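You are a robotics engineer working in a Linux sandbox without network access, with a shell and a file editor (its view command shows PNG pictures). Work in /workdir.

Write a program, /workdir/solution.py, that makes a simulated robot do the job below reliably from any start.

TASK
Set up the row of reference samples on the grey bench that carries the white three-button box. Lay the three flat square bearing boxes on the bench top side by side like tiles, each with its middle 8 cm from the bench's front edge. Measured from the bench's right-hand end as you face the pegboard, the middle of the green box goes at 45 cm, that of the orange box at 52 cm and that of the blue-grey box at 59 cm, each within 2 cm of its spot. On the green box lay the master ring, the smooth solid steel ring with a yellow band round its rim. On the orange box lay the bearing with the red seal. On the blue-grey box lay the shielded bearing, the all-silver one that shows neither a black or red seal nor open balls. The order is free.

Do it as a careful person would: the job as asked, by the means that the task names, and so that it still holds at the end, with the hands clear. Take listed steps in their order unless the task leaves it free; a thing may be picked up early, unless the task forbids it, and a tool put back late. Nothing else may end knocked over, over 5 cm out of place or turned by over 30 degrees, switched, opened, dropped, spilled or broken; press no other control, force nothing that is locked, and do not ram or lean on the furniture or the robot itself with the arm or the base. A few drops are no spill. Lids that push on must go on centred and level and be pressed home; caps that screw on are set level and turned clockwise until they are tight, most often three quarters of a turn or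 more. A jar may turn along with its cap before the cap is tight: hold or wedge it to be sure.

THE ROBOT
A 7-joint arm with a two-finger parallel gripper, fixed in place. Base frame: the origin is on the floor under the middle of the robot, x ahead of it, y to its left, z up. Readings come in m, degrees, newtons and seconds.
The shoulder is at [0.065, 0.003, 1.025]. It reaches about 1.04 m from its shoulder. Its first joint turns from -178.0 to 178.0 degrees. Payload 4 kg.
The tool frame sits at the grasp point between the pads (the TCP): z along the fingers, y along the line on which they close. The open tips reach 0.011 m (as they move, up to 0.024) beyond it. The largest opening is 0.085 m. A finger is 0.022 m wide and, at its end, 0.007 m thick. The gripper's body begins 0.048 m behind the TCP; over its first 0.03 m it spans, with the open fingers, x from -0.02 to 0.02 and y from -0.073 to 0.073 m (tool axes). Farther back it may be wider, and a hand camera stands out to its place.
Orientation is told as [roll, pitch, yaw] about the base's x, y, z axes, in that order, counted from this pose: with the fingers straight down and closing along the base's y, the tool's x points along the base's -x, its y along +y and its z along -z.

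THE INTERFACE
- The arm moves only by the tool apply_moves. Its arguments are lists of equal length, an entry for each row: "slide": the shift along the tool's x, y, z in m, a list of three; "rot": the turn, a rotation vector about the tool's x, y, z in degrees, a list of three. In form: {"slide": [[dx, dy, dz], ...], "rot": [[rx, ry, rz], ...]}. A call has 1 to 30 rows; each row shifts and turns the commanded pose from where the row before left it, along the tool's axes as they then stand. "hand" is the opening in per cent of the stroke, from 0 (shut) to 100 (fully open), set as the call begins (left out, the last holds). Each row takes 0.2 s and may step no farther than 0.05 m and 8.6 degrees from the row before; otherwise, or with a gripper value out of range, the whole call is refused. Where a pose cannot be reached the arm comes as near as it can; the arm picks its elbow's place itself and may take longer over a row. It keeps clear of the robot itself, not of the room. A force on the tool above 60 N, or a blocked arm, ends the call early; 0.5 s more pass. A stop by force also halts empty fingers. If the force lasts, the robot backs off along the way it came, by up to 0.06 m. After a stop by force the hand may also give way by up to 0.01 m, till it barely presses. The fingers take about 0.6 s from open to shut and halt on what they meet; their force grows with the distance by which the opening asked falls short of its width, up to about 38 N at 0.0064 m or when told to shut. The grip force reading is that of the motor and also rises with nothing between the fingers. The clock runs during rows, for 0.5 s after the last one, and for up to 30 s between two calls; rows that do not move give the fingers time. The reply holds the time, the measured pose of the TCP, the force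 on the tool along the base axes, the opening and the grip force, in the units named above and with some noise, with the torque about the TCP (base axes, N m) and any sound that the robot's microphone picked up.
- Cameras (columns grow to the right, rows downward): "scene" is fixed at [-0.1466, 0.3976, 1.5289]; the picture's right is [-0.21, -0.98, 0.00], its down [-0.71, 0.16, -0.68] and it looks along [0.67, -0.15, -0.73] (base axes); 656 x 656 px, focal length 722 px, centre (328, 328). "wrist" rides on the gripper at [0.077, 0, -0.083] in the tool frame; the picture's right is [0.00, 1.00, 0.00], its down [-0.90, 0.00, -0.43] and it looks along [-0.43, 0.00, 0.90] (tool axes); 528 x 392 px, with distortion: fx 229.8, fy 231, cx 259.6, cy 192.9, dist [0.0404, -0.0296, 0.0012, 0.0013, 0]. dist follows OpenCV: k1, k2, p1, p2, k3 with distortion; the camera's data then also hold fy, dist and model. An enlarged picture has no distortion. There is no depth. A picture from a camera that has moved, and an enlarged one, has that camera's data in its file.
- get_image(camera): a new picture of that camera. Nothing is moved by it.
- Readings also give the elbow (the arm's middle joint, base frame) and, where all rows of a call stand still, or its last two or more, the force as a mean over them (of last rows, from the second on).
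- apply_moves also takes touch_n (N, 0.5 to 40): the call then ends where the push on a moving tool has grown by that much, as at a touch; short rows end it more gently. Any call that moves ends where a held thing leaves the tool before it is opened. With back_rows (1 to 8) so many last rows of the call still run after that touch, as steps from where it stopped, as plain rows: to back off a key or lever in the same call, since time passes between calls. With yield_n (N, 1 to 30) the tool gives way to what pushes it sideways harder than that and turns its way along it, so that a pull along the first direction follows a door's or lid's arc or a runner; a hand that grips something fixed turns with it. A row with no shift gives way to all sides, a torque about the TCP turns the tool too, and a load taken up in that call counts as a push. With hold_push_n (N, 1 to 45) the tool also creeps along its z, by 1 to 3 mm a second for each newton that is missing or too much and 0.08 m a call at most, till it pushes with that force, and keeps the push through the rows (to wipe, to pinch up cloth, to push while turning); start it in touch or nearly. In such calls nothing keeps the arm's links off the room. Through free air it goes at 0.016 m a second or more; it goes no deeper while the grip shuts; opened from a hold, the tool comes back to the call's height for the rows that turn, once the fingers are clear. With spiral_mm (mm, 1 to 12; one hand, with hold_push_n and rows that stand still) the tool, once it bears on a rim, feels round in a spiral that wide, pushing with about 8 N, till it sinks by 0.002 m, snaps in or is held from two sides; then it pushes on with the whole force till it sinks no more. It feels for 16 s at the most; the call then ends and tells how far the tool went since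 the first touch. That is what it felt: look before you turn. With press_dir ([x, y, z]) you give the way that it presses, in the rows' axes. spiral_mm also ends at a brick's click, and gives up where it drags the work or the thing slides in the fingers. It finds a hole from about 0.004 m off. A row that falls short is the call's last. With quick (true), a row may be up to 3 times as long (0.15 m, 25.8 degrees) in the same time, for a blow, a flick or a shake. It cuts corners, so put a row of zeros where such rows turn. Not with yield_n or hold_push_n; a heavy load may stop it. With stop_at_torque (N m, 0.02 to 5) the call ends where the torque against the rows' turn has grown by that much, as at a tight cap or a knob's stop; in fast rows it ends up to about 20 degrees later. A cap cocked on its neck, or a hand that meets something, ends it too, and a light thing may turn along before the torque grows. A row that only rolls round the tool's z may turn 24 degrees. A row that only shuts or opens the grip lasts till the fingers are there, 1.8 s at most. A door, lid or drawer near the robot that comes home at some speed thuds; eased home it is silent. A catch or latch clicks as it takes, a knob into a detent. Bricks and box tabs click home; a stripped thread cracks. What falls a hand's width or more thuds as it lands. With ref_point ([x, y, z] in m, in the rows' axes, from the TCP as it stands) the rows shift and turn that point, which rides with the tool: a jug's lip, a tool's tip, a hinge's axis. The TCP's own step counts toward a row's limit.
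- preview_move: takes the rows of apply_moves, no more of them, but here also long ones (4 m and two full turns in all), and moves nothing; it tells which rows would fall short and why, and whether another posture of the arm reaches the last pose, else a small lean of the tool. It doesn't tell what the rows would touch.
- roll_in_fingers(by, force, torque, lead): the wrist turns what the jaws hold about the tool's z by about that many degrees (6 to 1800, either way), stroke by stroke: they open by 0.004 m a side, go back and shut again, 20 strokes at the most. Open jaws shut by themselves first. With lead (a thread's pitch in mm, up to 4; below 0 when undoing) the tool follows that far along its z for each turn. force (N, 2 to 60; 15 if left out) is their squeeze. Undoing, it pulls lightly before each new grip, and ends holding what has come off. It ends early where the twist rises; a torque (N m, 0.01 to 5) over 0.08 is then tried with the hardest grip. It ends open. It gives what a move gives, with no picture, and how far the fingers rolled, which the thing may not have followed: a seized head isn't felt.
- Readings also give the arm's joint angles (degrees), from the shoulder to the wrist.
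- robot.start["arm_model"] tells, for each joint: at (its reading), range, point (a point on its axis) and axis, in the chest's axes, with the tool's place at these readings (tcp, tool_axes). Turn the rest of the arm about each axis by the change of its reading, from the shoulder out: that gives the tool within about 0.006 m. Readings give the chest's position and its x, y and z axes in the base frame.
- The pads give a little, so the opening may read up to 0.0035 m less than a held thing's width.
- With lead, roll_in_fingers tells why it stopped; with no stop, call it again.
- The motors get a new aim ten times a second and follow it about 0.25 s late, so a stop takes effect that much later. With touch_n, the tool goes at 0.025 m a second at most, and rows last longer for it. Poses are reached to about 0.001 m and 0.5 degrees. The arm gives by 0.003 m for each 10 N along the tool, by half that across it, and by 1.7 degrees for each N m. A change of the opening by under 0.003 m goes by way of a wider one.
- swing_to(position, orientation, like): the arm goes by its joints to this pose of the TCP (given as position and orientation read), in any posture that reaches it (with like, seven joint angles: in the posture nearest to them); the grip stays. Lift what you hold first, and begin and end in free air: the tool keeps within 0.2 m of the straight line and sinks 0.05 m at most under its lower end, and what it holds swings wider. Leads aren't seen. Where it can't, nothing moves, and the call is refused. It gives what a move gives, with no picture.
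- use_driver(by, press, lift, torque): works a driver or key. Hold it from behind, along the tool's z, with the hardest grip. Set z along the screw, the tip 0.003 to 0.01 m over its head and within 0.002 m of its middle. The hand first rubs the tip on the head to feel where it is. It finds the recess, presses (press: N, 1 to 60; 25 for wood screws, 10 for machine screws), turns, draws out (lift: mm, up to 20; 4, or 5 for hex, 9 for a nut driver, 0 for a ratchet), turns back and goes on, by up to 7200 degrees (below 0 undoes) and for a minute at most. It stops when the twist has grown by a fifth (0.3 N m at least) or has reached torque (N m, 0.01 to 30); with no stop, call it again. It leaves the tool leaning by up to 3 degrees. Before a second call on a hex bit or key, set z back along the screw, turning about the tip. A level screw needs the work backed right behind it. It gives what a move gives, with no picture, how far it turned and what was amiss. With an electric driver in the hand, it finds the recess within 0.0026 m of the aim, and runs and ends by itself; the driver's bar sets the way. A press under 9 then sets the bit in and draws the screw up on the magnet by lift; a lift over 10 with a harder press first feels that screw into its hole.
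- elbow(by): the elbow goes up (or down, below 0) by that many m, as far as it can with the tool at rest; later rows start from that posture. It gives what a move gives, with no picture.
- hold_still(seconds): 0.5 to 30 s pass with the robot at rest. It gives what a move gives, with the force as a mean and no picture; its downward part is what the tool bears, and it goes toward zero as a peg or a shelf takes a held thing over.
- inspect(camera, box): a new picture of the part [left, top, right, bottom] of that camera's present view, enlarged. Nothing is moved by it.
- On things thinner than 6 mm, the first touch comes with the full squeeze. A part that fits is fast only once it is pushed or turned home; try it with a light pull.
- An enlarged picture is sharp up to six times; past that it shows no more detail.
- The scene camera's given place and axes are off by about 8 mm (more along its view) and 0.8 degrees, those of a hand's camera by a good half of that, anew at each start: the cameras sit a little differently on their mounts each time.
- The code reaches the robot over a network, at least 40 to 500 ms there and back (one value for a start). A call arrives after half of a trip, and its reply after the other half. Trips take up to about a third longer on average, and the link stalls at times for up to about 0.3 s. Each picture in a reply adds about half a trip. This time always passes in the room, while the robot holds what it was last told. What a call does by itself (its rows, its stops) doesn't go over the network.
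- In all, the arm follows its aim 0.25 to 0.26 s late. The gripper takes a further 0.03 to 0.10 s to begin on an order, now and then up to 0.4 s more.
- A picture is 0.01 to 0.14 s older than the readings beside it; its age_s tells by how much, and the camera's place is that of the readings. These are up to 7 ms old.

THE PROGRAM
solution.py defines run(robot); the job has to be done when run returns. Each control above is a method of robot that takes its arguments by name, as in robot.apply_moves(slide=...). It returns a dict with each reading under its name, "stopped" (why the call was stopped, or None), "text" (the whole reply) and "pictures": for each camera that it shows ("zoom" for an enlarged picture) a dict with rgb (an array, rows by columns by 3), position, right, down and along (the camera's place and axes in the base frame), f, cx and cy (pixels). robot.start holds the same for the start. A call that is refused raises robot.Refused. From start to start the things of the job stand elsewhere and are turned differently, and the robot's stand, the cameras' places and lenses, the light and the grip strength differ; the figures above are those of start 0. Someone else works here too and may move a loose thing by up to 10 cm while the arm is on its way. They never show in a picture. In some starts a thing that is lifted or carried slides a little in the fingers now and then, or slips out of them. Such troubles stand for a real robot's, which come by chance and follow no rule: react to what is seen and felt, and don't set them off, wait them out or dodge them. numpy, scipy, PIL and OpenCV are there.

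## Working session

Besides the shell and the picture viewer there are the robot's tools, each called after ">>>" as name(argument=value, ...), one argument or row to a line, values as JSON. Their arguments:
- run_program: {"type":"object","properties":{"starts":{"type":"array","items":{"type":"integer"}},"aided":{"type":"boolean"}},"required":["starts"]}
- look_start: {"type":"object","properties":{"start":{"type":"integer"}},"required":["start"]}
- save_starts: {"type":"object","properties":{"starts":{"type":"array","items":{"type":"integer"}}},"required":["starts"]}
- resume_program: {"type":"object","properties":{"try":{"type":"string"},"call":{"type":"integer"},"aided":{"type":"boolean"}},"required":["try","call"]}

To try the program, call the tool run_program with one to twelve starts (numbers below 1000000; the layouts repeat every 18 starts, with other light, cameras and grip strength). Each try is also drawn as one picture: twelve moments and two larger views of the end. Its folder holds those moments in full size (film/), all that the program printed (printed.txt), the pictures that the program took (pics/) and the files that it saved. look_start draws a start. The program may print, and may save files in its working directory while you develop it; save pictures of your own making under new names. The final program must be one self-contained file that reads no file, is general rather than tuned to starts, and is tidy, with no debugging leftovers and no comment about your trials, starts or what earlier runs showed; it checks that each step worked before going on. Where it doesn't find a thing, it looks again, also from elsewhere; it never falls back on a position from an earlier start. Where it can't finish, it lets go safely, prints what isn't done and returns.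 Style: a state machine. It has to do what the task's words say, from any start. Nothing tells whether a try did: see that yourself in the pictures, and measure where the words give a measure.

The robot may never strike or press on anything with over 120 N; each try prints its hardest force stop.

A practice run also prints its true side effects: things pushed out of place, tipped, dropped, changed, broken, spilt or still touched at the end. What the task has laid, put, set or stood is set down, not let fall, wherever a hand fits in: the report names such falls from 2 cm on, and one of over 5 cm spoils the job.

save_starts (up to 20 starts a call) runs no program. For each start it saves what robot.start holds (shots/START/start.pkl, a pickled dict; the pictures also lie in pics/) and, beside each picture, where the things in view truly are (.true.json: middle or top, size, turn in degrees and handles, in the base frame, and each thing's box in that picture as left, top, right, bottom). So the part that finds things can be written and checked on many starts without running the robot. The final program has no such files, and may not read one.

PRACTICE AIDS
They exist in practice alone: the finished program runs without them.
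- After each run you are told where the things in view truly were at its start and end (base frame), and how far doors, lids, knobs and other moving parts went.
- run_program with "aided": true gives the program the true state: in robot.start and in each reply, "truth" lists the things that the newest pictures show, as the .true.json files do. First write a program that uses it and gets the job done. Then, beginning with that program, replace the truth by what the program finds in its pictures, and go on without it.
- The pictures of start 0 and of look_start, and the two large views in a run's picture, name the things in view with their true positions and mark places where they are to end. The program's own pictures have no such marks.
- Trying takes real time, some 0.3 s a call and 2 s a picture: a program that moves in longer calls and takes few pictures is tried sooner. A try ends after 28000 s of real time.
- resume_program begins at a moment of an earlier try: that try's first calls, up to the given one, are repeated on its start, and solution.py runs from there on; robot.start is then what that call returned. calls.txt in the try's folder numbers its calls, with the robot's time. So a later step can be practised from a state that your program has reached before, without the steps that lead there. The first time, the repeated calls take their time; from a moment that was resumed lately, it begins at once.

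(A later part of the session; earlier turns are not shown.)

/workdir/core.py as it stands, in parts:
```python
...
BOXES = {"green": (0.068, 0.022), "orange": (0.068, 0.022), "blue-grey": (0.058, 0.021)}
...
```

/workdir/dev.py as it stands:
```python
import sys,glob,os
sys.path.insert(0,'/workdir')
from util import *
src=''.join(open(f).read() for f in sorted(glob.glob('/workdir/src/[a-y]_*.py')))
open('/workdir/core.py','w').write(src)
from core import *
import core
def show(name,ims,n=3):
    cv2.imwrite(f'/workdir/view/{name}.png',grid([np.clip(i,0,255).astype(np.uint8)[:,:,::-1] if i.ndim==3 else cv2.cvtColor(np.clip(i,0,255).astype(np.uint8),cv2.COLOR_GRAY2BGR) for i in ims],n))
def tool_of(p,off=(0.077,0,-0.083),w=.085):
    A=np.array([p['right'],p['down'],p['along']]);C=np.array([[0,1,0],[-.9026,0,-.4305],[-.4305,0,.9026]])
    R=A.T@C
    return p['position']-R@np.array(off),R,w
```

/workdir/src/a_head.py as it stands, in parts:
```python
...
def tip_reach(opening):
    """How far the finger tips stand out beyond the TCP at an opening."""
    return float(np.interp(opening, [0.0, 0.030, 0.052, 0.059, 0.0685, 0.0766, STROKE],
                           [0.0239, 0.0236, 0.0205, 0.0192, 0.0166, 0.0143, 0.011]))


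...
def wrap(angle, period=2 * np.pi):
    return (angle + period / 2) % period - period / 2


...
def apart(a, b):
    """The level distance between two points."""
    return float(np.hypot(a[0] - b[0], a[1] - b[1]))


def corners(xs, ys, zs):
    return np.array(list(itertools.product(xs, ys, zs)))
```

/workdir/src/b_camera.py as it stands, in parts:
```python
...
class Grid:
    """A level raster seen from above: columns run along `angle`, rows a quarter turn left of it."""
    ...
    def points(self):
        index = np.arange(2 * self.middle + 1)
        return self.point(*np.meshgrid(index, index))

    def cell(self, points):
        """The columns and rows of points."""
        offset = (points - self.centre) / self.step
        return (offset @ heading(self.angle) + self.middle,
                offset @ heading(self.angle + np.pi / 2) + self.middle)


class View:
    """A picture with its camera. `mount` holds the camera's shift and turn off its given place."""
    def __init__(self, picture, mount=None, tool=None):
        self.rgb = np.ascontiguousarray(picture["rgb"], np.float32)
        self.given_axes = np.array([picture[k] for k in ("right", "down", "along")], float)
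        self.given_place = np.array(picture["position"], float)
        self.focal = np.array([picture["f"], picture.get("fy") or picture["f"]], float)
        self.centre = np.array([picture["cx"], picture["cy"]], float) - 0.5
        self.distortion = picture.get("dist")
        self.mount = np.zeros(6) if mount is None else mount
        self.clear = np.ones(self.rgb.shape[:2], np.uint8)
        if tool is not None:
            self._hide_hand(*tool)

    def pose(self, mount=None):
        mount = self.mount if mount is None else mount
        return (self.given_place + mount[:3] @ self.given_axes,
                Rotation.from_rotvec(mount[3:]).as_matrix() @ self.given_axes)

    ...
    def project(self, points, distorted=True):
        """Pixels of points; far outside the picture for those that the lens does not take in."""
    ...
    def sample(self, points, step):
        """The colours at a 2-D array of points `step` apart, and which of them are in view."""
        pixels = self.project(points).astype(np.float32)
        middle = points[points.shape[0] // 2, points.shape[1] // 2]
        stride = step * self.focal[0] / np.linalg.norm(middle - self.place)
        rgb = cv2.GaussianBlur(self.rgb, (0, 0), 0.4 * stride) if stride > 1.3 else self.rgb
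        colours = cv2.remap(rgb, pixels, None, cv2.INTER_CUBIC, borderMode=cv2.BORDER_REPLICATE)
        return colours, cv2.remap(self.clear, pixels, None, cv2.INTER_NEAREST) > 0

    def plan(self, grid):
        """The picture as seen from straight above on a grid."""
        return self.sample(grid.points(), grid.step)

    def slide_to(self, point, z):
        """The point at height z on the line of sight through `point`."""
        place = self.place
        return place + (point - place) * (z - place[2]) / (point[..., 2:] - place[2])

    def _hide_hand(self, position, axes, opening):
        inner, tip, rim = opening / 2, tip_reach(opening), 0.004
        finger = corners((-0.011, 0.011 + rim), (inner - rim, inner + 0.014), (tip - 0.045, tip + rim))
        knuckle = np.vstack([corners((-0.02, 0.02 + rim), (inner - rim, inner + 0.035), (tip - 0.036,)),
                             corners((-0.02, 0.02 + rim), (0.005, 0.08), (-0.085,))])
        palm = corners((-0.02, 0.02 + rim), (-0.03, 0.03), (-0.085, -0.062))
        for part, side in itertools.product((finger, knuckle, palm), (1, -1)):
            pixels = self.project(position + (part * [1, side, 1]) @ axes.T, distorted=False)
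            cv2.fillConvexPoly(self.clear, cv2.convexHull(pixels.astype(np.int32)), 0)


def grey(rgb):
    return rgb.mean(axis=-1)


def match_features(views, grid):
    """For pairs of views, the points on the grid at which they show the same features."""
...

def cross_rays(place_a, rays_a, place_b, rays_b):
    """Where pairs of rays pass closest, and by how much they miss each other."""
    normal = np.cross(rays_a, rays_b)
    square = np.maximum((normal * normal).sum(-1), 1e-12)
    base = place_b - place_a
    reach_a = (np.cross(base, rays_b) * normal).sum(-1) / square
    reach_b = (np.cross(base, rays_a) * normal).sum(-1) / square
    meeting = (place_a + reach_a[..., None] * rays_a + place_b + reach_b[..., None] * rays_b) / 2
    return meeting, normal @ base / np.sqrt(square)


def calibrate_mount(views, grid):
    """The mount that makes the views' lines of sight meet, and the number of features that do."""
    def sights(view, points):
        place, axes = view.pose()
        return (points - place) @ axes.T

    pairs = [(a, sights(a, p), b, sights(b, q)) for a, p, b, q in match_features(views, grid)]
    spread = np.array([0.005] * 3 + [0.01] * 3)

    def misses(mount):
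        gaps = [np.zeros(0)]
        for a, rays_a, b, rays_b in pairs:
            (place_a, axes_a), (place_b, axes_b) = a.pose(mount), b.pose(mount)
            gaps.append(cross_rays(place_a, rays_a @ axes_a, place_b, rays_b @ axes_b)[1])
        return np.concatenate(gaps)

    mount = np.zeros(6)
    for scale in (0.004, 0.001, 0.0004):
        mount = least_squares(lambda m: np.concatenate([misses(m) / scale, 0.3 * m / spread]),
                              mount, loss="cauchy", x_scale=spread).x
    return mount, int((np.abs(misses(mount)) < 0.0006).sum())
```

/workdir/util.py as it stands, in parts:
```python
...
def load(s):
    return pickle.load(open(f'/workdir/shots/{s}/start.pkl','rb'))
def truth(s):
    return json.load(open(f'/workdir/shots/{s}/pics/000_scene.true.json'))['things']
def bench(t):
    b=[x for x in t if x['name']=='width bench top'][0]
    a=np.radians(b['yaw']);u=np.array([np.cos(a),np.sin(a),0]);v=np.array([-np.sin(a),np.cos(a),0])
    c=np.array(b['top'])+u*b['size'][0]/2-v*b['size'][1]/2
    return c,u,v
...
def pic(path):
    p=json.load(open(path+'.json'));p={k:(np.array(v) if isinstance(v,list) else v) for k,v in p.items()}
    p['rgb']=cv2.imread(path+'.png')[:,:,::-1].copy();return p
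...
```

View /workdir/view/a.png

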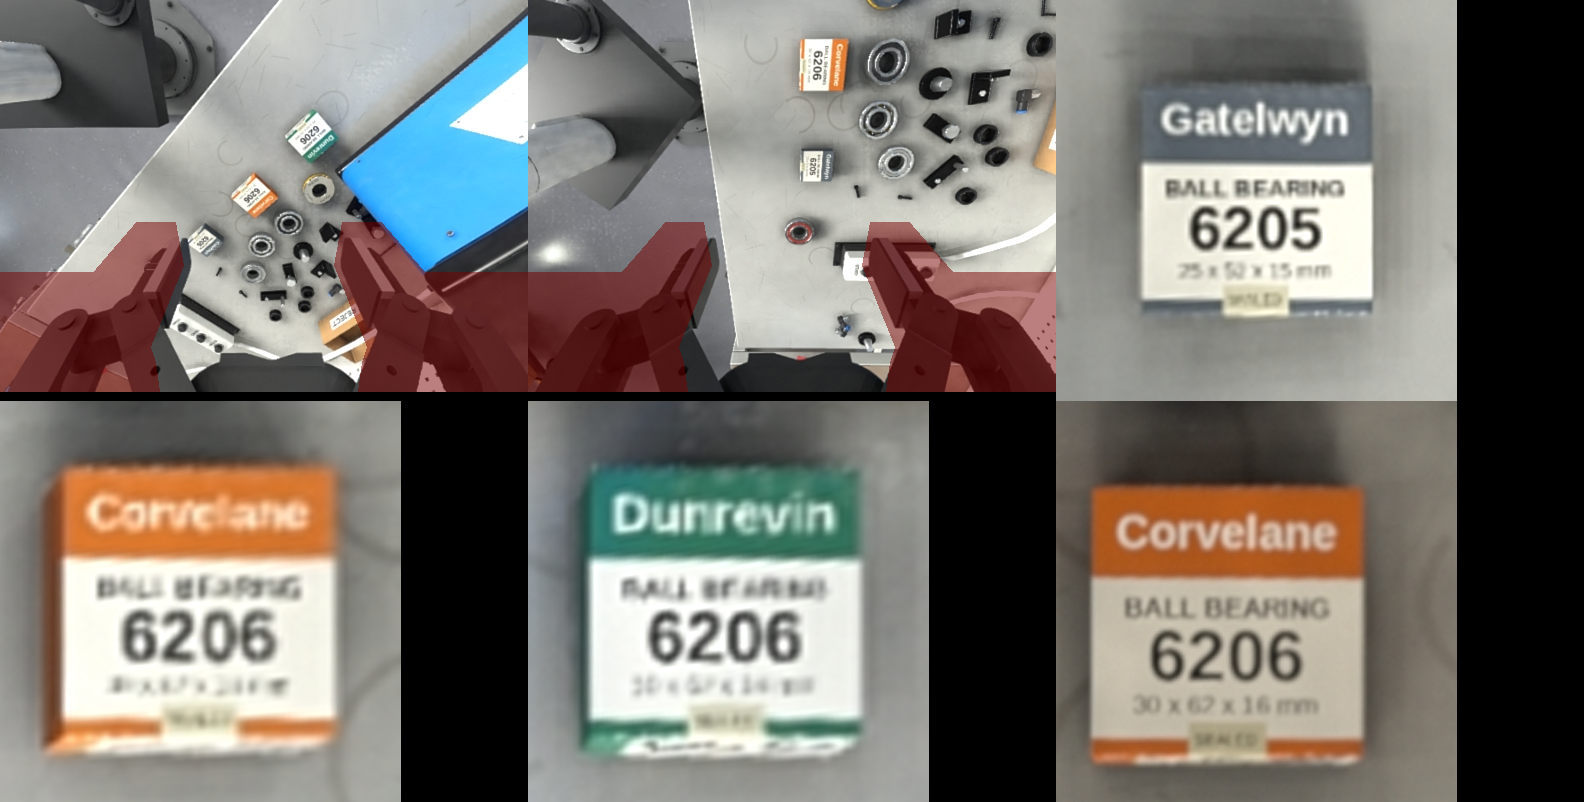

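```bash
cd /workdir; python3 - <<'E'
s=open('src/b_camera.py').read()
s=s.replace('''        self.clear = np.ones(self.rgb.shape[:2], np.uint8)
        if tool is not None:
            self._hide_hand(*tool)
''','''        self.tool = tool
''')
s=s.replace('cv2.remap(self.clear, pixels','cv2.remap(self._clear_of_hand(), pixels')
a=s.index('    def _hide_hand');b=s.index('def grey')
s=s[:a]+'''    def _clear_of_hand(self):
        clear = np.ones(self.rgb.shape[:2], np.uint8)
        if self.tool is None:
            return clear
        position, axes, opening = self.tool
        inner, tip = opening / 2, tip_reach(opening)
        finger = corners((-0.012, 0.013), (inner - 0.001, inner + 0.012), (tip - 0.04, tip + 0.002))
        knuckle = np.vstack([corners((-0.02, 0.021), (inner - 0.002, inner + 0.03), (tip - 0.04,)),
                             corners((-0.02, 0.021), (0.002, 0.08), (-0.085,))])
        palm = corners((-0.02, 0.036), (-0.03, 0.03), (-0.085, -0.07))
        for part, side in itertools.product((finger, knuckle, palm), (1, -1)):
            pixels = self.project(position + (part * [1, side, 1]) @ axes.T, distorted=False)
            cv2.fillConvexPoly(clear, cv2.convexHull(pixels.astype(np.int32)), 0)
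        return clear


'''+s[b:]
a=s.index('def cross_rays');
s=s[:a]+'''def cross_rays(place_a, rays_a, place_b, rays_b):
    """Where pairs of rays pass closest, and the angle by which they miss each other."""
    normal = np.cross(rays_a, rays_b)
    square = np.maximum((normal * normal).sum(-1), 1e-12)
    base = place_b - place_a
    way_a = rays_a * ((np.cross(base, rays_b) * normal).sum(-1) / square)[..., None]
    way_b = rays_b * ((np.cross(base, rays_a) * normal).sum(-1) / square)[..., None]
    distance = np.hypot(np.linalg.norm(way_a, axis=-1), np.linalg.norm(way_b, axis=-1))
    return ((place_a + way_a + place_b + way_b) / 2,
            normal @ base / np.sqrt(square) / np.maximum(distance, 0.05))


def calibrate_mount(views, grid):
    """The mount that makes the views' lines of sight meet, and the number of features that do."""
    def sights(view, points):
        place, axes = view.pose()
        return (points - place) @ axes.T

    pairs = [(a, sights(a, p), b, sights(b, q)) for a, p, b, q in match_features(views, grid)]
    spread = np.array([0.006, 0.006, 0.012, 0.01, 0.01, 0.01])

    def misses(mount):
        angles = [np.zeros(0)]
        for a, rays_a, b, rays_b in pairs:
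            (place_a, axes_a), (place_b, axes_b) = a.pose(mount), b.pose(mount)
            angles.append(cross_rays(place_a, rays_a @ axes_a, place_b, rays_b @ axes_b)[1])
        return np.concatenate(angles)

    def residuals(mount, scale):
        ratio = misses(mount) / scale
        return np.concatenate([np.sign(ratio) * np.sqrt(np.log1p(ratio ** 2)), mount / spread])

    mount = np.zeros(6)
    for scale in (0.02, 0.004, 0.0012):
        mount = least_squares(residuals, mount, x_scale=spread, args=(scale,)).x
    return mount, int((np.abs(misses(mount)) < 0.0015).sum())


'''
open('src/b_camera.py','w').write(s)
E
cat > src/c_boxes.py <<'E'
# -------------------------------------------------------------------------------------- boxes

@dataclass
class Sighting:
    """A box or ring as one view shows it. `odds` holds the evidence for each name it may have."""
    top: np.ndarray
    angle: float
    quality: float
    odds: dict

    @property
    def name(self):
        return max(self.odds, key=self.odds.get)


# The print on a box's top, in shares of its width: half width, from, to, whiteness.
BOX_PRINT = ((0.5, -0.5, 0.5, 0.2), (0.4, 0.27, 0.39, 0.55), (0.5, -0.43, 0.17, 1.0),
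             (0.37, 0.02, 0.09, 0.65), (0.28, -0.215, -0.03, 0.45), (0.34, -0.335, -0.27, 0.85),
             (0.14, -0.5, -0.37, 0.75))
# The edges of its white label, as pairs of ends.
LABEL_EDGES = np.array([[(-0.45, 0.17), (0, 0.17)], [(0, 0.17), (0.45, 0.17)],
                        [(-0.45, -0.43), (-0.18, -0.43)], [(0.18, -0.43), (0.45, -0.43)],
                        [(-0.5, -0.39), (-0.5, -0.13)], [(-0.5, -0.13), (-0.5, 0.13)],
                        [(0.5, -0.39), (0.5, -0.13)], [(0.5, -0.13), (0.5, 0.13)]])
# The colour of its band: red against green, and blue against the mean of those.
BAND_TINTS = {"green": (-0.36, 0.08), "orange": (0.30, -0.45), "blue-grey": (-0.06, 0.11)}


def box_template(width, step):
    half = int(round(0.5 * width / step)) + 1
    fine = (np.arange(4 * (2 * half + 1)) + 0.5) / 4 - half - 0.5
    x, y = np.meshgrid(fine * step / width, fine * step / width)
    image = np.full(x.shape, 0.5, np.float32)
    for side, low, high, whiteness in BOX_PRINT:
        image[(np.abs(x) < side) & (y > low) & (y < high)] = whiteness
    image = cv2.resize(image, None, fx=0.25, fy=0.25, interpolation=cv2.INTER_AREA)
    return cv2.GaussianBlur(image, (0, 0), 0.6)


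def peaks(score, distance, least, most=12):
    """The highest local maxima of a raster, as (row, column)."""
    crest = (score >= ndimage.maximum_filter(score, 2 * int(distance) + 1)) & (score > least)
    return sorted(zip(*np.nonzero(crest)), key=lambda cell: -score[cell])[:most]


def box_candidates(view, centre, half):
    """Places at the height of `centre` that look like a box's top: (score, top, angle, width)."""
    step, found = 0.0025, []
    templates = {width: box_template(width, step) for width, _ in BOXES.values()}
    grid = Grid(centre, half + 0.04, step)
    rgb, seen = view.plan(grid)
    white = rgb.min(axis=-1)
    white = np.where(seen, white, np.median(white)).astype(np.float32)
    for angle in np.radians(np.arange(-45, 45, 10)):
        turned = Grid(centre, grid.half, step, angle)
        columns, rows = grid.cell(turned.points())
        image = cv2.remap(white, columns.astype(np.float32), rows.astype(np.float32),
                          cv2.INTER_LINEAR, borderMode=cv2.BORDER_REPLICATE)
        for (width, template), quarter in itertools.product(templates.items(), range(4)):
            score = cv2.matchTemplate(image, np.rot90(template, -quarter).copy(), cv2.TM_CCOEFF_NORMED)
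            rim = len(template) // 2
            found += [(score[row, column], turned.point(column + rim, row + rim),
                       angle + quarter * np.pi / 2, width) for row, column in peaks(score, 8, 0.5)]
    best = []
    for candidate in sorted(found, key=lambda c: -c[0]):
        if all(apart(candidate[1], other[1]) > 0.035 for other in best):
            best.append(candidate)
    return best[:6]


def climb(score, start, steps, rounds):
    """Pattern search for a maximum of `score`; the steps halve from round to round."""
    best, steps = np.array(start, float), np.array(steps, float)
    moves = np.array(list(itertools.product((0, -1, 1), repeat=len(best))))
    for _ in range(rounds):
        for _ in range(8):
            trials = best + moves * steps
            choice = int(np.argmax(score(trials)))
            best = trials[choice]
            if choice == 0:
                break
        steps /= 2
    return best


def colours_at(image, grid, x, y):
    """The colours of a grid's image at offsets from its centre, along its own axes."""
    shape = (len(x), -1)
    columns, rows = ((v / grid.step + grid.middle).reshape(shape).astype(np.float32) for v in (x, y))
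    found = cv2.remap(image, columns, rows, cv2.INTER_LINEAR, borderMode=cv2.BORDER_REPLICATE)
    return found.reshape(x.shape + image.shape[2:])


def top_from_scale(view, point, scale):
    """The true place of a face that appears `scale` times its size when taken to be at `point`."""
    return view.place + (point - view.place) / scale


def fit_box(view, top, angle, width):
    """Fits the edges of the label near a guess, and reads the box's colour."""
    grid = Grid(top, 0.055, 0.0005, angle)
    rgb, _ = view.plan(grid)
    share = np.linspace(0, 1, 7)[:, None]
    spots = width * (LABEL_EDGES[:, None, 0] * (1 - share) + LABEL_EDGES[:, None, 1] * share)
    spots = spots[..., 0] + 1j * spots[..., 1]
    inward = np.array([-1j, -1j, 1j, 1j, 1, 1, -1, -1])[:, None]

    def placed(fits, points):
        x, y, turn, scale = fits.T[..., None, None]
        return x + 1j * y + points * scale * np.exp(1j * turn)

    def contrast(fits, gap):
        inner, outer = (placed(fits, spots + side * gap * inward) for side in (1, -1))
        step = colours_at(image, grid, inner.real, inner.imag) - colours_at(image, grid, outer.real, outer.imag)
        step = step.mean(axis=2)
        size = np.linalg.norm(step, axis=-1) * np.where(step.sum(axis=-1) > 0, 1.0, 0.3)
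        return np.sqrt(size + 10).sum(axis=1)

    fit = (0, 0, 0, 1)
    for gap, steps, rounds in ((0.002, (0.0015, 0.0015, 0.05, 0.04), 2), (0.0006, (0.0005, 0.0005, 0.016, 0.012), 3)):
        image = cv2.GaussianBlur(rgb, (0, 0), 0.7 * gap / grid.step)
        fit = climb(lambda fits: contrast(fits, gap), fit, steps, rounds)
    point = grid.point(*(fit[:2] / grid.step + grid.middle))
    return read_box(view, point, angle + fit[2], width * fit[3])


def read_box(view, point, angle, size):
    """The sighting of a box whose top appears `size` wide at `point`."""
    rgb, seen = view.plan(Grid(point, size * 16 / 30, size / 30, angle))
    template = box_template(size, size / 30)
    quality = float(cv2.matchTemplate(rgb.min(axis=-1)[2:-2, 2:-2], template[2:-2, 2:-2],
                                      cv2.TM_CCOEFF_NORMED)[0, 0]) * seen.mean()
    white = np.percentile(rgb[5:20, 3:-3], 80, axis=(0, 1))
    red, green, blue = np.median(rgb[[23, 29], 3:-3], axis=(0, 1)) / np.maximum(white, 1)
    tint = np.array([red - green, blue - (red + green) / 2])
    odds = {name: -float(np.linalg.norm(tint - known)) for name, known in BAND_TINTS.items()}
    name = max(odds, key=odds.get)
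    sighting = Sighting(top_from_scale(view, point, size / BOXES[name][0]), angle, quality, odds)
    sighting.tint = tint
    return sighting


def find_boxes(view, centre, half):
    """The boxes in a view, with their tops near the height of `centre`."""
    sightings = [fit_box(view, *candidate[1:]) for candidate in box_candidates(view, centre, half)]
    return [sighting for sighting in sightings if sighting.quality > 0.3]


E
cat > t2.py <<'E'
from dev import *
import time
np.set_printoptions(precision=3,suppress=True,linewidth=150)
for s in range(18):
    d=load(s);T=[np.array(x['centre'])+[0,0,.011] for x in truth(s) if x['name']=='bearing box']
    v=View(d['pictures']['scene']);pl,ax=v.pose()
    c=v.slide_to(pl+ax[2],.822)
    t=time.time();f=find_boxes(v,c,.4)
    print(s,round(time.time()-t,2),' | '.join(f"{x.name} {x.quality:.2f} {x.tint} {np.round(min(((x.top-q) for q in T),key=np.linalg.norm)*1e3)} {np.degrees(wrap(x.angle)):.0f}" for x in f))
E
python3 t2.py
```

```text
0 0.51 orange 0.92 [ 0.371 -0.407] [ 7. -3. -0.] -44 | green 0.90 [-0.227  0.046] [ 6. -4. -2.] -44 | blue-grey 0.76 [ 0.    -0.007] [-100. -254.  131.] 145 | blue-grey 0.88 [-0.038  0.064] [13. -4. -3.] -44 | blue-grey 0.77 [-0.003  0.002] [ 51.  52. 129.] 46 | blue-grey 0.78 [-0.001  0.   ] [ 98.  85. 117.] 46
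1 0.39 orange 0.93 [ 0.386 -0.404] [-13. -10.  -2.] -45 | green 0.92 [-0.244  0.069] [-11. -11.  -0.] -45 | blue-grey 0.89 [-0.033  0.066] [-15.  -9.  -5.] -45 | blue-grey 0.60 [-0.002 -0.01 ] [-320. -188.  -12.] 17 | blue-grey 0.71 [-0.     0.015] [150.  55. 131.] 41 | blue-grey 0.76 [-0.002  0.036] [  13. -306.  -18.] 135
2 0.41 orange 0.94 [ 0.367 -0.419] [ -2.  10. -25.] -45 | blue-grey 0.91 [-0.039  0.072] [  0.   9. -21.] -45 | blue-grey 0.94 [-0.198  0.031] [-25.  53.  83.] -45 | blue-grey 0.68 [-0.013  0.01 ] [-83. -20. 220.] -45 | blue-grey 0.67 [-0.     0.054] [-122.  -93.   19.] 135 | blue-grey 0.71 [-0.015  0.011] [-68. -12. 254.] -45
3 0.42 orange 0.94 [ 0.364 -0.391] [ 14.  -4. -12.] -45 | blue-grey 0.91 [-0.197  0.031] [-95.  -1. 110.] -45 | blue-grey 0.87 [-0.037  0.062] [ 21.  -6. -19.] -45 | blue-grey 0.76 [ 0.005 -0.009] [ -61. -306.   68.] 149 | blue-grey 0.71 [ 0.115 -0.165] [ 564.  355. -220.] 138 | green 0.74 [-0.776  1.148] [214. 126. -16.] 31
4 0.42 green 0.92 [-0.248  0.05 ] [ 7. -0. -7.] -46 | orange 0.92 [ 0.393 -0.461] [ 5. -2. -7.] -46 | blue-grey 0.87 [-0.037  0.072] [  3.  -3. -10.] -46 | blue-grey 0.77 [0.01  0.024] [-203.  -12.    3.] 135 | blue-grey 0.75 [ 0.005 -0.006] [-164. -138.   37.] -165
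5 0.42 orange 0.93 [ 0.398 -0.455] [-2. -9. -5.] -45 | green 0.91 [-0.224  0.036] [-3. -9. -4.] -45 | blue-grey 0.64 [ 0.008 -0.011] [-109. -281.   87.] 145 | orange 0.75 [ 0.124 -0.172] [246. 330. -11.] 140 | blue-grey 0.79 [-0.008  0.012] [372. -24.  -1.] 167 | blue-grey 0.74 [-0.004  0.005] [-262. -190.   78.] -31
6 0.4 green 0.91 [-0.26   0.105] [ 5. 11. -2.] -45 | orange 0.91 [ 0.408 -0.464] [ 5. 12. -4.] -45 | blue-grey 0.86 [-0.034  0.068] [ 4. 12. -5.] -45
7 0.51 orange 0.93 [ 0.405 -0.461] [ 20.   5. -10.] -45 | green 0.92 [-0.272  0.103] [ 20.   7. -12.] -45 | blue-grey 0.87 [-0.042  0.079] [20.  3. -9.] -45 | blue-grey 0.73 [-0.004  0.012] [139.  89. 122.] 38 | blue-grey 0.75 [-0.007 -0.002] [-139. -263.  115.] 89
8 0.55 green 0.92 [-0.262  0.071] [  6.   1. -16.] -46 | orange 0.91 [ 0.38  -0.415] [  5.   0. -16.] -45 | blue-grey 0.88 [-0.036  0.072] [  5.  -1. -15.] -45 | blue-grey 0.70 [-0.     0.005] [118. -70.  91.] 135 | blue-grey 0.67 [-0.006  0.005] [-339.   60.   11.] -50
9 0.45 orange 0.93 [ 0.385 -0.43 ] [ -5. -12. -25.] -45 | green 0.91 [-0.21   0.033] [ -5. -10. -23.] -45 | blue-grey 0.67 [ 0.005 -0.018] [-196. -165.   73.] 139 | blue-grey 0.75 [-0.003  0.004] [-154. -289.   58.] 90
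10 0.47 orange 0.91 [ 0.403 -0.461] [-2. -4. -5.] -45 | green 0.89 [-0.24   0.049] [-2. -4. -5.] -45 | blue-grey 0.83 [-0.039  0.075] [-2. -5. -8.] -45 | blue-grey 0.78 [-0.002  0.016] [-116.  -31.   92.] 135 | blue-grey 0.74 [-0.002  0.003] [-440. -440. -138.] 24 | blue-grey 0.76 [ 0.006 -0.   ] [-230. -181.  109.] 15
11 0.59 orange 0.93 [ 0.371 -0.378] [  4.  14. -15.] -46 | blue-grey 0.86 [-0.036  0.074] [  2.  11. -16.] -46 | blue-grey 0.92 [-0.176  0.05 ] [-12.  60.  75.] -46 | blue-grey 0.75 [-0.005  0.   ] [-278. -328.   84.] 173 | blue-grey 0.71 [-0.004 -0.004] [-243. -215.  117.] -179 | blue-grey 0.75 [-0.001  0.018] [191. 151.  83.] 36
12 0.6 orange 0.92 [ 0.4   -0.485] [-23.   4.  -5.] -45 | green 0.92 [-0.265  0.052] [-20.   5.   0.] -45 | blue-grey 0.84 [-0.034  0.066] [-24.   3.  -7.] -45 | blue-grey 0.71 [-0.     0.004] [ 39.  68. -11.] 32 | blue-grey 0.72 [-0.    0.01] [176. 191. 164.] 36
13 0.59 blue-grey 0.94 [-0.189  0.031] [-26.  41.  71.] -45 | orange 0.92 [ 0.388 -0.435] [ -3.  -2. -22.] -45 | blue-grey 0.88 [-0.038  0.078] [ -1.  -2. -21.] -45 | blue-grey 0.76 [-0.013  0.022] [-287. -229.  130.] -178 | blue-grey 0.75 [-0.01   0.018] [-262. -343.  126.] 177
14 0.61 orange 0.93 [ 0.383 -0.436] [-10.   5.  -0.] -45 | green 0.91 [-0.239  0.048] [-11.   6.  -0.] -45 | blue-grey 0.87 [-0.039  0.072] [-12.   5.  -4.] -45 | blue-grey 0.75 [0.    0.002] [ -11. -317.   70.] 45
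15 0.6 orange 0.91 [ 0.406 -0.499] [-16.  -8. -16.] -45 | green 0.89 [-0.247  0.039] [-17.  -8. -16.] -45 | blue-grey 0.81 [-0.033  0.059] [-18.  -9. -20.] -45 | blue-grey 0.78 [0.001 0.044] [-47. -23. 167.] 135
16 0.59 orange 0.93 [ 0.394 -0.458] [  0. -15. -12.] -45 | green 0.91 [-0.262  0.049] [ -2. -15. -10.] -45 | blue-grey 0.87 [-0.041  0.075] [  6. -17. -18.] -45 | blue-grey 0.77 [-0.002  0.002] [124.  20. 180.] 46
17 0.56 green 0.93 [-0.291  0.1  ] [  6.   9. -17.] -45 | orange 0.92 [ 0.403 -0.499] [  6.   7. -15.] -45 | blue-grey 0.88 [-0.043  0.08 ] [  7.   7. -14.] -45 | blue-grey 0.66 [-0.009  0.022] [126. -88. 110.] 135 | blue-grey 0.75 [-0.004  0.021] [-182.  212.   40.] 91
```

```bash
cd /workdir; python3 - <<'E'
s=open('src/c_boxes.py').read()
s=s.replace('''# The colour of its band: red against green, and blue against the mean of those.
BAND_TINTS = {"green": (-0.36, 0.08), "orange": (0.30, -0.45), "blue-grey": (-0.06, 0.11)}
''','''# The hue of its band, in the plane of red against green and blue against both.
BAND_HUES = {"green": np.radians(166), "orange": np.radians(-49), "blue-grey": np.radians(117)}
''')
s=s.replace('''def peaks(''','''def print_match(image, template):
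    """How well each place of an image matches both a box's whole top and the text on its label."""
    size = len(template)
    low, high, side = int(round(0.15 * size)), int(round(0.61 * size)), int(round(0.1 * size))
    whole = cv2.matchTemplate(image, template, cv2.TM_CCOEFF_NORMED)
    text = cv2.matchTemplate(image, template[low:high, side:size - side], cv2.TM_CCOEFF_NORMED)
    return np.minimum(whole, text[low:low + whole.shape[0], side:side + whole.shape[1]])


def peaks(''')
a=s.index('    for angle in np.radians(np.arange(-45');b=s.index('    best = []')
s=s[:a]+'''    for angle in np.radians(np.arange(0, 360, 10)):
        turned = Grid(centre, grid.half, step, angle)
        columns, rows = grid.cell(turned.points())
        image = cv2.remap(white, columns.astype(np.float32), rows.astype(np.float32),
                          cv2.INTER_LINEAR, borderMode=cv2.BORDER_REPLICATE)
        for width, template in templates.items():
            score, rim = print_match(image, template), len(template) // 2
            found += [(score[row, column], turned.point(column + rim, row + rim), angle, width)
                      for row, column in peaks(score, 8, 0.45)]
'''+s[b:]
s=s.replace('''    quality = float(cv2.matchTemplate(rgb.min(axis=-1)[2:-2, 2:-2], template[2:-2, 2:-2],
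                                      cv2.TM_CCOEFF_NORMED)[0, 0]) * seen.mean()
''','''    whiteness = cv2.GaussianBlur(rgb.min(axis=-1), (0, 0), 0.5)
    quality = float(print_match(whiteness, template)[0, 0] * seen.mean())
''')
s=s.replace('''    odds = {name: -float(np.linalg.norm(tint - known)) for name, known in BAND_TINTS.items()}
''','''    hue = np.arctan2(tint[1], tint[0])
    odds = {name: -abs(wrap(hue - known)) for name, known in BAND_HUES.items()}
''')
s=s.replace('''        return np.sqrt(size + 10).sum(axis=1)
''','''        return np.sqrt(size + 10).sum(axis=1) * (np.abs(fits[:, 3] - 1) < 0.25)
''')
open('src/c_boxes.py','w').write(s)
E
python3 t2.py
```

```text
0 0.63 green 0.83 [-0.225  0.045] [ 6. -4. -2.] -45 | orange 0.84 [ 0.371 -0.408] [ 7. -4. -0.] -44 | blue-grey 0.79 [-0.037  0.063] [13. -4. -3.] -44 | blue-grey 0.39 [-0.003  0.005] [ 26. -21. 222.] -134 | green 0.54 [-0.002 -0.001] [331. 144.  53.] -118 | green 0.30 [-0.001 -0.001] [ 185. -299.  -63.] 13
1 0.64 orange 0.85 [ 0.386 -0.405] [-13. -10.  -2.] -45 | green 0.83 [-0.245  0.069] [-11. -11.  -0.] -46 | blue-grey 0.81 [-0.033  0.065] [-15.  -9.  -5.] -46 | blue-grey 0.58 [0.    0.005] [ 80. 210.  49.] 34 | green 0.47 [-0.031  0.024] [-36. 276. -57.] 47 | blue-grey 0.49 [-0.001  0.001] [ -61. -143.  116.] -62
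2 0.77 orange 0.86 [ 0.366 -0.418] [ -2.   9. -25.] -45 | green 0.89 [-0.197  0.031] [ -3.   9. -25.] -45 | blue-grey 0.85 [-0.039  0.072] [ -1.   9. -24.] -45 | blue-grey 0.48 [-0.012  0.014] [-39. -13. 105.] -67 | blue-grey 0.38 [-0.005  0.019] [126. 209.  69.] -144
3 0.68 orange 0.86 [ 0.364 -0.39 ] [ 14.  -4. -12.] -45 | green 0.84 [-0.196  0.031] [ 17.  -4. -14.] -45 | blue-grey 0.79 [-0.037  0.064] [ 21.  -7. -19.] -45 | orange 0.43 [ 0.001 -0.004] [305. -32.   1.] 70 | blue-grey 0.49 [-0.001  0.003] [ 139. -222.   47.] -23 | blue-grey 0.58 [-0.002  0.009] [-189. -247.   48.] 138
4 0.58 green 0.82 [-0.25   0.049] [ 5.  0. -9.] -46 | orange 0.82 [ 0.392 -0.46 ] [ 5. -2. -7.] -46 | blue-grey 0.76 [-0.038  0.073] [  3.  -3. -10.] -46 | blue-grey 0.38 [-0.433  0.647] [ 35. 104. 239.] -24 | blue-grey 0.52 [0.007 0.035] [-107.   -8.  132.] 134 | orange 0.47 [ 0.003 -0.005] [-173. -139.  -28.] -165
5 0.61 green 0.84 [-0.225  0.037] [-2. -8. -6.] -45 | orange 0.85 [ 0.396 -0.452] [-4. -9. -3.] -45 | blue-grey 0.77 [-0.024  0.049] [-5. -9. -2.] -45 | blue-grey 0.58 [-0.001  0.004] [-161. -271.  104.] 149 | orange 0.37 [ 0.013 -0.004] [-198. -254.  104.] 150
6 0.64 green 0.83 [-0.262  0.106] [ 7.  9. -0.] -45 | blue-grey 0.78 [-0.034  0.069] [ 5. 10. -3.] -45 | orange 0.78 [ 0.408 -0.462] [ 5. 12. -4.] -45 | orange 0.35 [0.003 0.   ] [223. 331.  42.] 73
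7 0.65 orange 0.84 [ 0.406 -0.462] [ 20.   5. -10.] -46 | green 0.86 [-0.272  0.103] [ 20.   7. -12.] -45 | blue-grey 0.79 [-0.042  0.079] [20.  3. -9.] -45 | blue-grey 0.49 [-0.014  0.031] [217. 173.  -9.] -144 | blue-grey 0.45 [-0.004  0.02 ] [ 83. -21.  68.] 108
8 0.63 green 0.84 [-0.265  0.072] [  6.   1. -16.] -45 | orange 0.79 [ 0.38  -0.415] [  5.   0. -16.] -45 | blue-grey 0.83 [-0.036  0.072] [  5.  -1. -15.] -46 | blue-grey 0.31 [0.001 0.008] [-256. -328.  121.] -33
9 0.6 orange 0.85 [ 0.385 -0.431] [ -6. -12. -23.] -45 | green 0.84 [-0.21   0.033] [ -5. -10. -23.] -45 | blue-grey 0.76 [-0.038  0.065] [ -3. -14. -25.] -45 | orange 0.55 [ 0.039 -0.037] [ 308. -302.    6.] -132
10 0.58 blue-grey 0.81 [-0.039  0.075] [-1. -5. -8.] -45 | orange 0.81 [ 0.403 -0.461] [-2. -4. -5.] -44 | green 0.81 [-0.241  0.048] [-2. -3. -5.] -45 | blue-grey 0.36 [-0.005  0.016] [107.  56.  86.] -176 | blue-grey 0.48 [-0.003  0.003] [  53. -136.   74.] -130
11 0.6 green 0.83 [-0.176  0.051] [  2.  20. -19.] -46 | orange 0.82 [ 0.37  -0.376] [  3.  15. -17.] -46 | blue-grey 0.77 [-0.038  0.073] [  2.  11. -16.] -46 | blue-grey 0.36 [-0.02   0.047] [  3.   9. 112.] -60 | blue-grey 0.49 [-0.005  0.009] [ 13. -78. 117.] -147
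12 0.64 green 0.85 [-0.264  0.052] [-20.   5.   0.] -45 | orange 0.82 [ 0.399 -0.485] [-23.   4.  -5.] -45 | blue-grey 0.78 [-0.033  0.065] [-26.   2. -10.] -45 | blue-grey 0.31 [-0.001  0.007] [-91. -60. 103.] 135 | green 0.33 [-0.005  0.002] [171.   1.  35.] -137
13 0.6 green 0.85 [-0.188  0.031] [ -6.  -1. -24.] -45 | orange 0.82 [ 0.388 -0.435] [ -2.  -3. -21.] -45 | blue-grey 0.78 [-0.038  0.078] [ -1.  -2. -21.] -45 | blue-grey 0.45 [-0.013  0.034] [166. 144. 115.] -144 | green 0.58 [-0.003 -0.003] [-170.    2.   17.] -132 | orange 0.31 [ 0.002 -0.012] [ -49. -312.  -25.] 10
14 0.58 green 0.81 [-0.238  0.049] [-11.   6.  -0.] -45 | orange 0.84 [ 0.383 -0.436] [-10.   5.  -0.] -45 | blue-grey 0.80 [-0.039  0.073] [-11.   4.  -1.] -45 | green 0.49 [-0.006 -0.009] [-226. -349.  -55.] 10 | blue-grey 0.54 [-0.011  0.035] [164. 196. -34.] -145
15 0.6 green 0.79 [-0.247  0.04 ] [-17.  -8. -16.] -45 | orange 0.79 [ 0.407 -0.499] [-16.  -8. -16.] -45 | blue-grey 0.75 [-0.033  0.058] [-17.  -9. -20.] -45 | orange 0.53 [ 0.004 -0.014] [-354. -430.  -38.] -89
16 0.61 orange 0.85 [ 0.395 -0.459] [  0. -15. -12.] -45 | blue-grey 0.84 [-0.041  0.075] [  6. -17. -18.] -45 | green 0.85 [-0.261  0.048] [ -2. -14. -10.] -45 | green 0.53 [-0.003 -0.002] [-202. -233.  -51.] 90 | blue-grey 0.47 [0.001 0.011] [  8. -16. 197.] -134
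17 0.58 orange 0.82 [ 0.403 -0.499] [  6.   8. -15.] -45 | green 0.83 [-0.293  0.1  ] [  5.  11. -20.] -45 | blue-grey 0.83 [-0.043  0.081] [  7.   8. -16.] -45 | blue-grey 0.35 [-0.     0.004] [-181.  -42.  178.] -63 | blue-grey 0.48 [0.    0.002] [-197.  -54.  141.] -60
```

```bash
cd /workdir; cat > t3.py <<'E'
from dev import *
import time
np.set_printoptions(precision=4,suppress=True,linewidth=150)
fs=sorted(glob.glob('runs/003_start12/pics/*wrist.png'))[1:]
mount=np.zeros(6)
vs=[View(pic(f[:-4]),mount,tool_of(pic(f[:-4]),(.0733,0,-.075))) for f in fs]
g=Grid(np.array([.35,.42,.815]),.3,.001)
for idx in ([0,1,2,3],[1,2,3,4,5,6],[1,3,4,6],[1,3,4,6,13],list(range(15))):
    t=time.time();m,n=calibrate_mount([vs[i] for i in idx],g);print(idx,m[:3]*1e3,np.degrees(m[3:]),n,time.time()-t)
mount[:]=m
T=[np.array(x['centre'])+[0,0,.011] for x in truth(12) if x['name']=='bearing box']
for v in vs[:12]:
    f=[x for x in find_boxes(v,np.array([.3,.42,.822]),.25) if x.quality>.5]
    print(' | '.join(f"{x.name} {x.quality:.2f} {np.round(min(((x.top-q) for q in T),key=np.linalg.norm)*1e3,1)} {np.degrees(wrap(x.angle)):.1f}" for x in f))
c,u,w=bench(truth(12));c=c+.04*u-.04*w
ims=[]
for i,h in ((0,.03),(3,.03),(10,.03),(9,.03),(0,.28),(14,.28),(7,0),(8,0)):
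    s0,d0=(.9,.2) if h else (.05,.1)
    im=vs[i].plan(Grid(c-s0*u+d0*w+[0,0,h],.15,.00075,-np.pi/4))[0][::-1].copy()
    for k in range(-3,4):
        x=int(200+k*.05/.00075)
        cv2.line(im,(x,0),(x,400),(255,0,0) if k==0 else (255,255,0));cv2.line(im,(0,x),(400,x),(255,0,0) if k==0 else (255,255,0))
    ims.append(im)
for i,p in ((4,(.501,.411)),(4,(.416,.432)),(5,(.356,.492)),(5,(.489,.179)),(9,(.275,.55)),(11,(.275,.55)),(6,(.501,.411))):
    ims.append(vs[i].plan(Grid(np.array([*p,.816]),.04,.0002))[0][::-1])
ims.append(vs[0].rgb*(.5+.5*vs[0]._clear_of_hand()[...,None])+(1-vs[0]._clear_of_hand()[...,None])*np.array([60,0,0]))
ims[-1]=ims[-1][:,:401]
show('a',ims,4)
# pole
v=vs[1];a=np.array([[578-528,22.],[1,1]])
def ray(v,px):
    pl,ax=v.pose();x=cv2.undistortPoints(np.array([[px]],float),np.array([[v.focal[0],0,v.centre[0]],[0,v.focal[1],v.centre[1]],[0,0,1]]),v.distortion)[0,0];return pl,np.array([*x,1])@ax
print('pole',cross_rays(*ray(vs[1],(50,22)),*ray(vs[3],(2030-1584,163))))
E
python3 t3.py
```

```text
[0, 1, 2, 3] [ -2.9798  -6.6191 -12.5518] [ 0.1498  0.0297 -0.1576] 336 0.8471944332122803
[1, 2, 3, 4, 5, 6] [ -3.7335  -4.017  -18.863 ] [ 0.1807 -0.0812 -0.0983] 834 1.2737865447998047
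[1, 3, 4, 6] [ -3.6758  -6.8818 -12.6496] [ 0.1635 -0.0841 -0.0731] 353 0.596372127532959
[1, 3, 4, 6, 13] [ -3.6993  -3.8317 -19.2512] [ 0.1774 -0.0856 -0.0753] 402 1.040189504623413
[0, 1, 2, 3, 4, 5, 6, 7, 8, 9, 10, 11, 12, 13, 14] [ -3.6928  -3.6545 -19.7433] [ 0.1858 -0.0743 -0.1215] 2718 3.6380395889282227
orange 0.90 [-1.4  0.3  1.3] -44.7 | green 0.88 [-1.   0.1 -0. ] -44.8 | blue-grey 0.78 [-1.4  0.7  1. ] -44.8
orange 0.84 [-0.4 -0.1 -1.2] -45.0 | blue-grey 0.86 [ 0.1 -0.2 -2.2] -44.8
orange 0.86 [-0.5 -0.3 -1.2] -45.0 | green 0.88 [-0.8 -0.2 -1.2] -45.0 | blue-grey 0.83 [-0.3 -1.1 -4.7] -44.8
orange 0.86 [-0.5  0.  -1.2] -44.7 | green 0.89 [ 0.7 -1.4  2.4] -45.0 | blue-grey 0.81 [ 0.2 -0.5 -3.4] -45.0 | blue-grey 0.53 [-153.5  -67.7   56.7] 134.5 | green 0.50 [-151.6   23.2  -71.7] -97.1
green 0.90 [ 0.6 -1.4  0.7] -45.0 | orange 0.89 [-0.9  0.4 -1.3] -45.0 | blue-grey 0.81 [-0.3 -0.2 -2.1] -45.0
orange 0.85 [-1.6 -0.1 -2. ] -45.0 | blue-grey 0.86 [-0.8 -0.5 -1.4] -45.2
blue-grey 0.84 [ 0.  -0.4 -2.1] -45.0


orange 0.88 [-0.2 -0.2 -1. ] -45.0 | green 0.80 [-0.2  0.6 -5.5] -45.0 | blue-grey 0.83 [-1.2  0.2  1. ] -45.2 | blue-grey 0.54 [ -67.3 -162.8   26.3] 135.0
green 0.88 [-0.8  0.1 -1. ] -45.0 | orange 0.80 [-0.9  0.2 -0. ] -45.0 | blue-grey 0.84 [-0.9  0.6  0. ] -44.8
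orange 0.87 [-0.6 -0.1 -1. ] -45.0 | blue-grey 0.87 [-0.  -0.7 -1.9] -45.0
pole (array([-0.0508,  0.1735,  0.7515]), np.float64(-0.01325528616620905))
```

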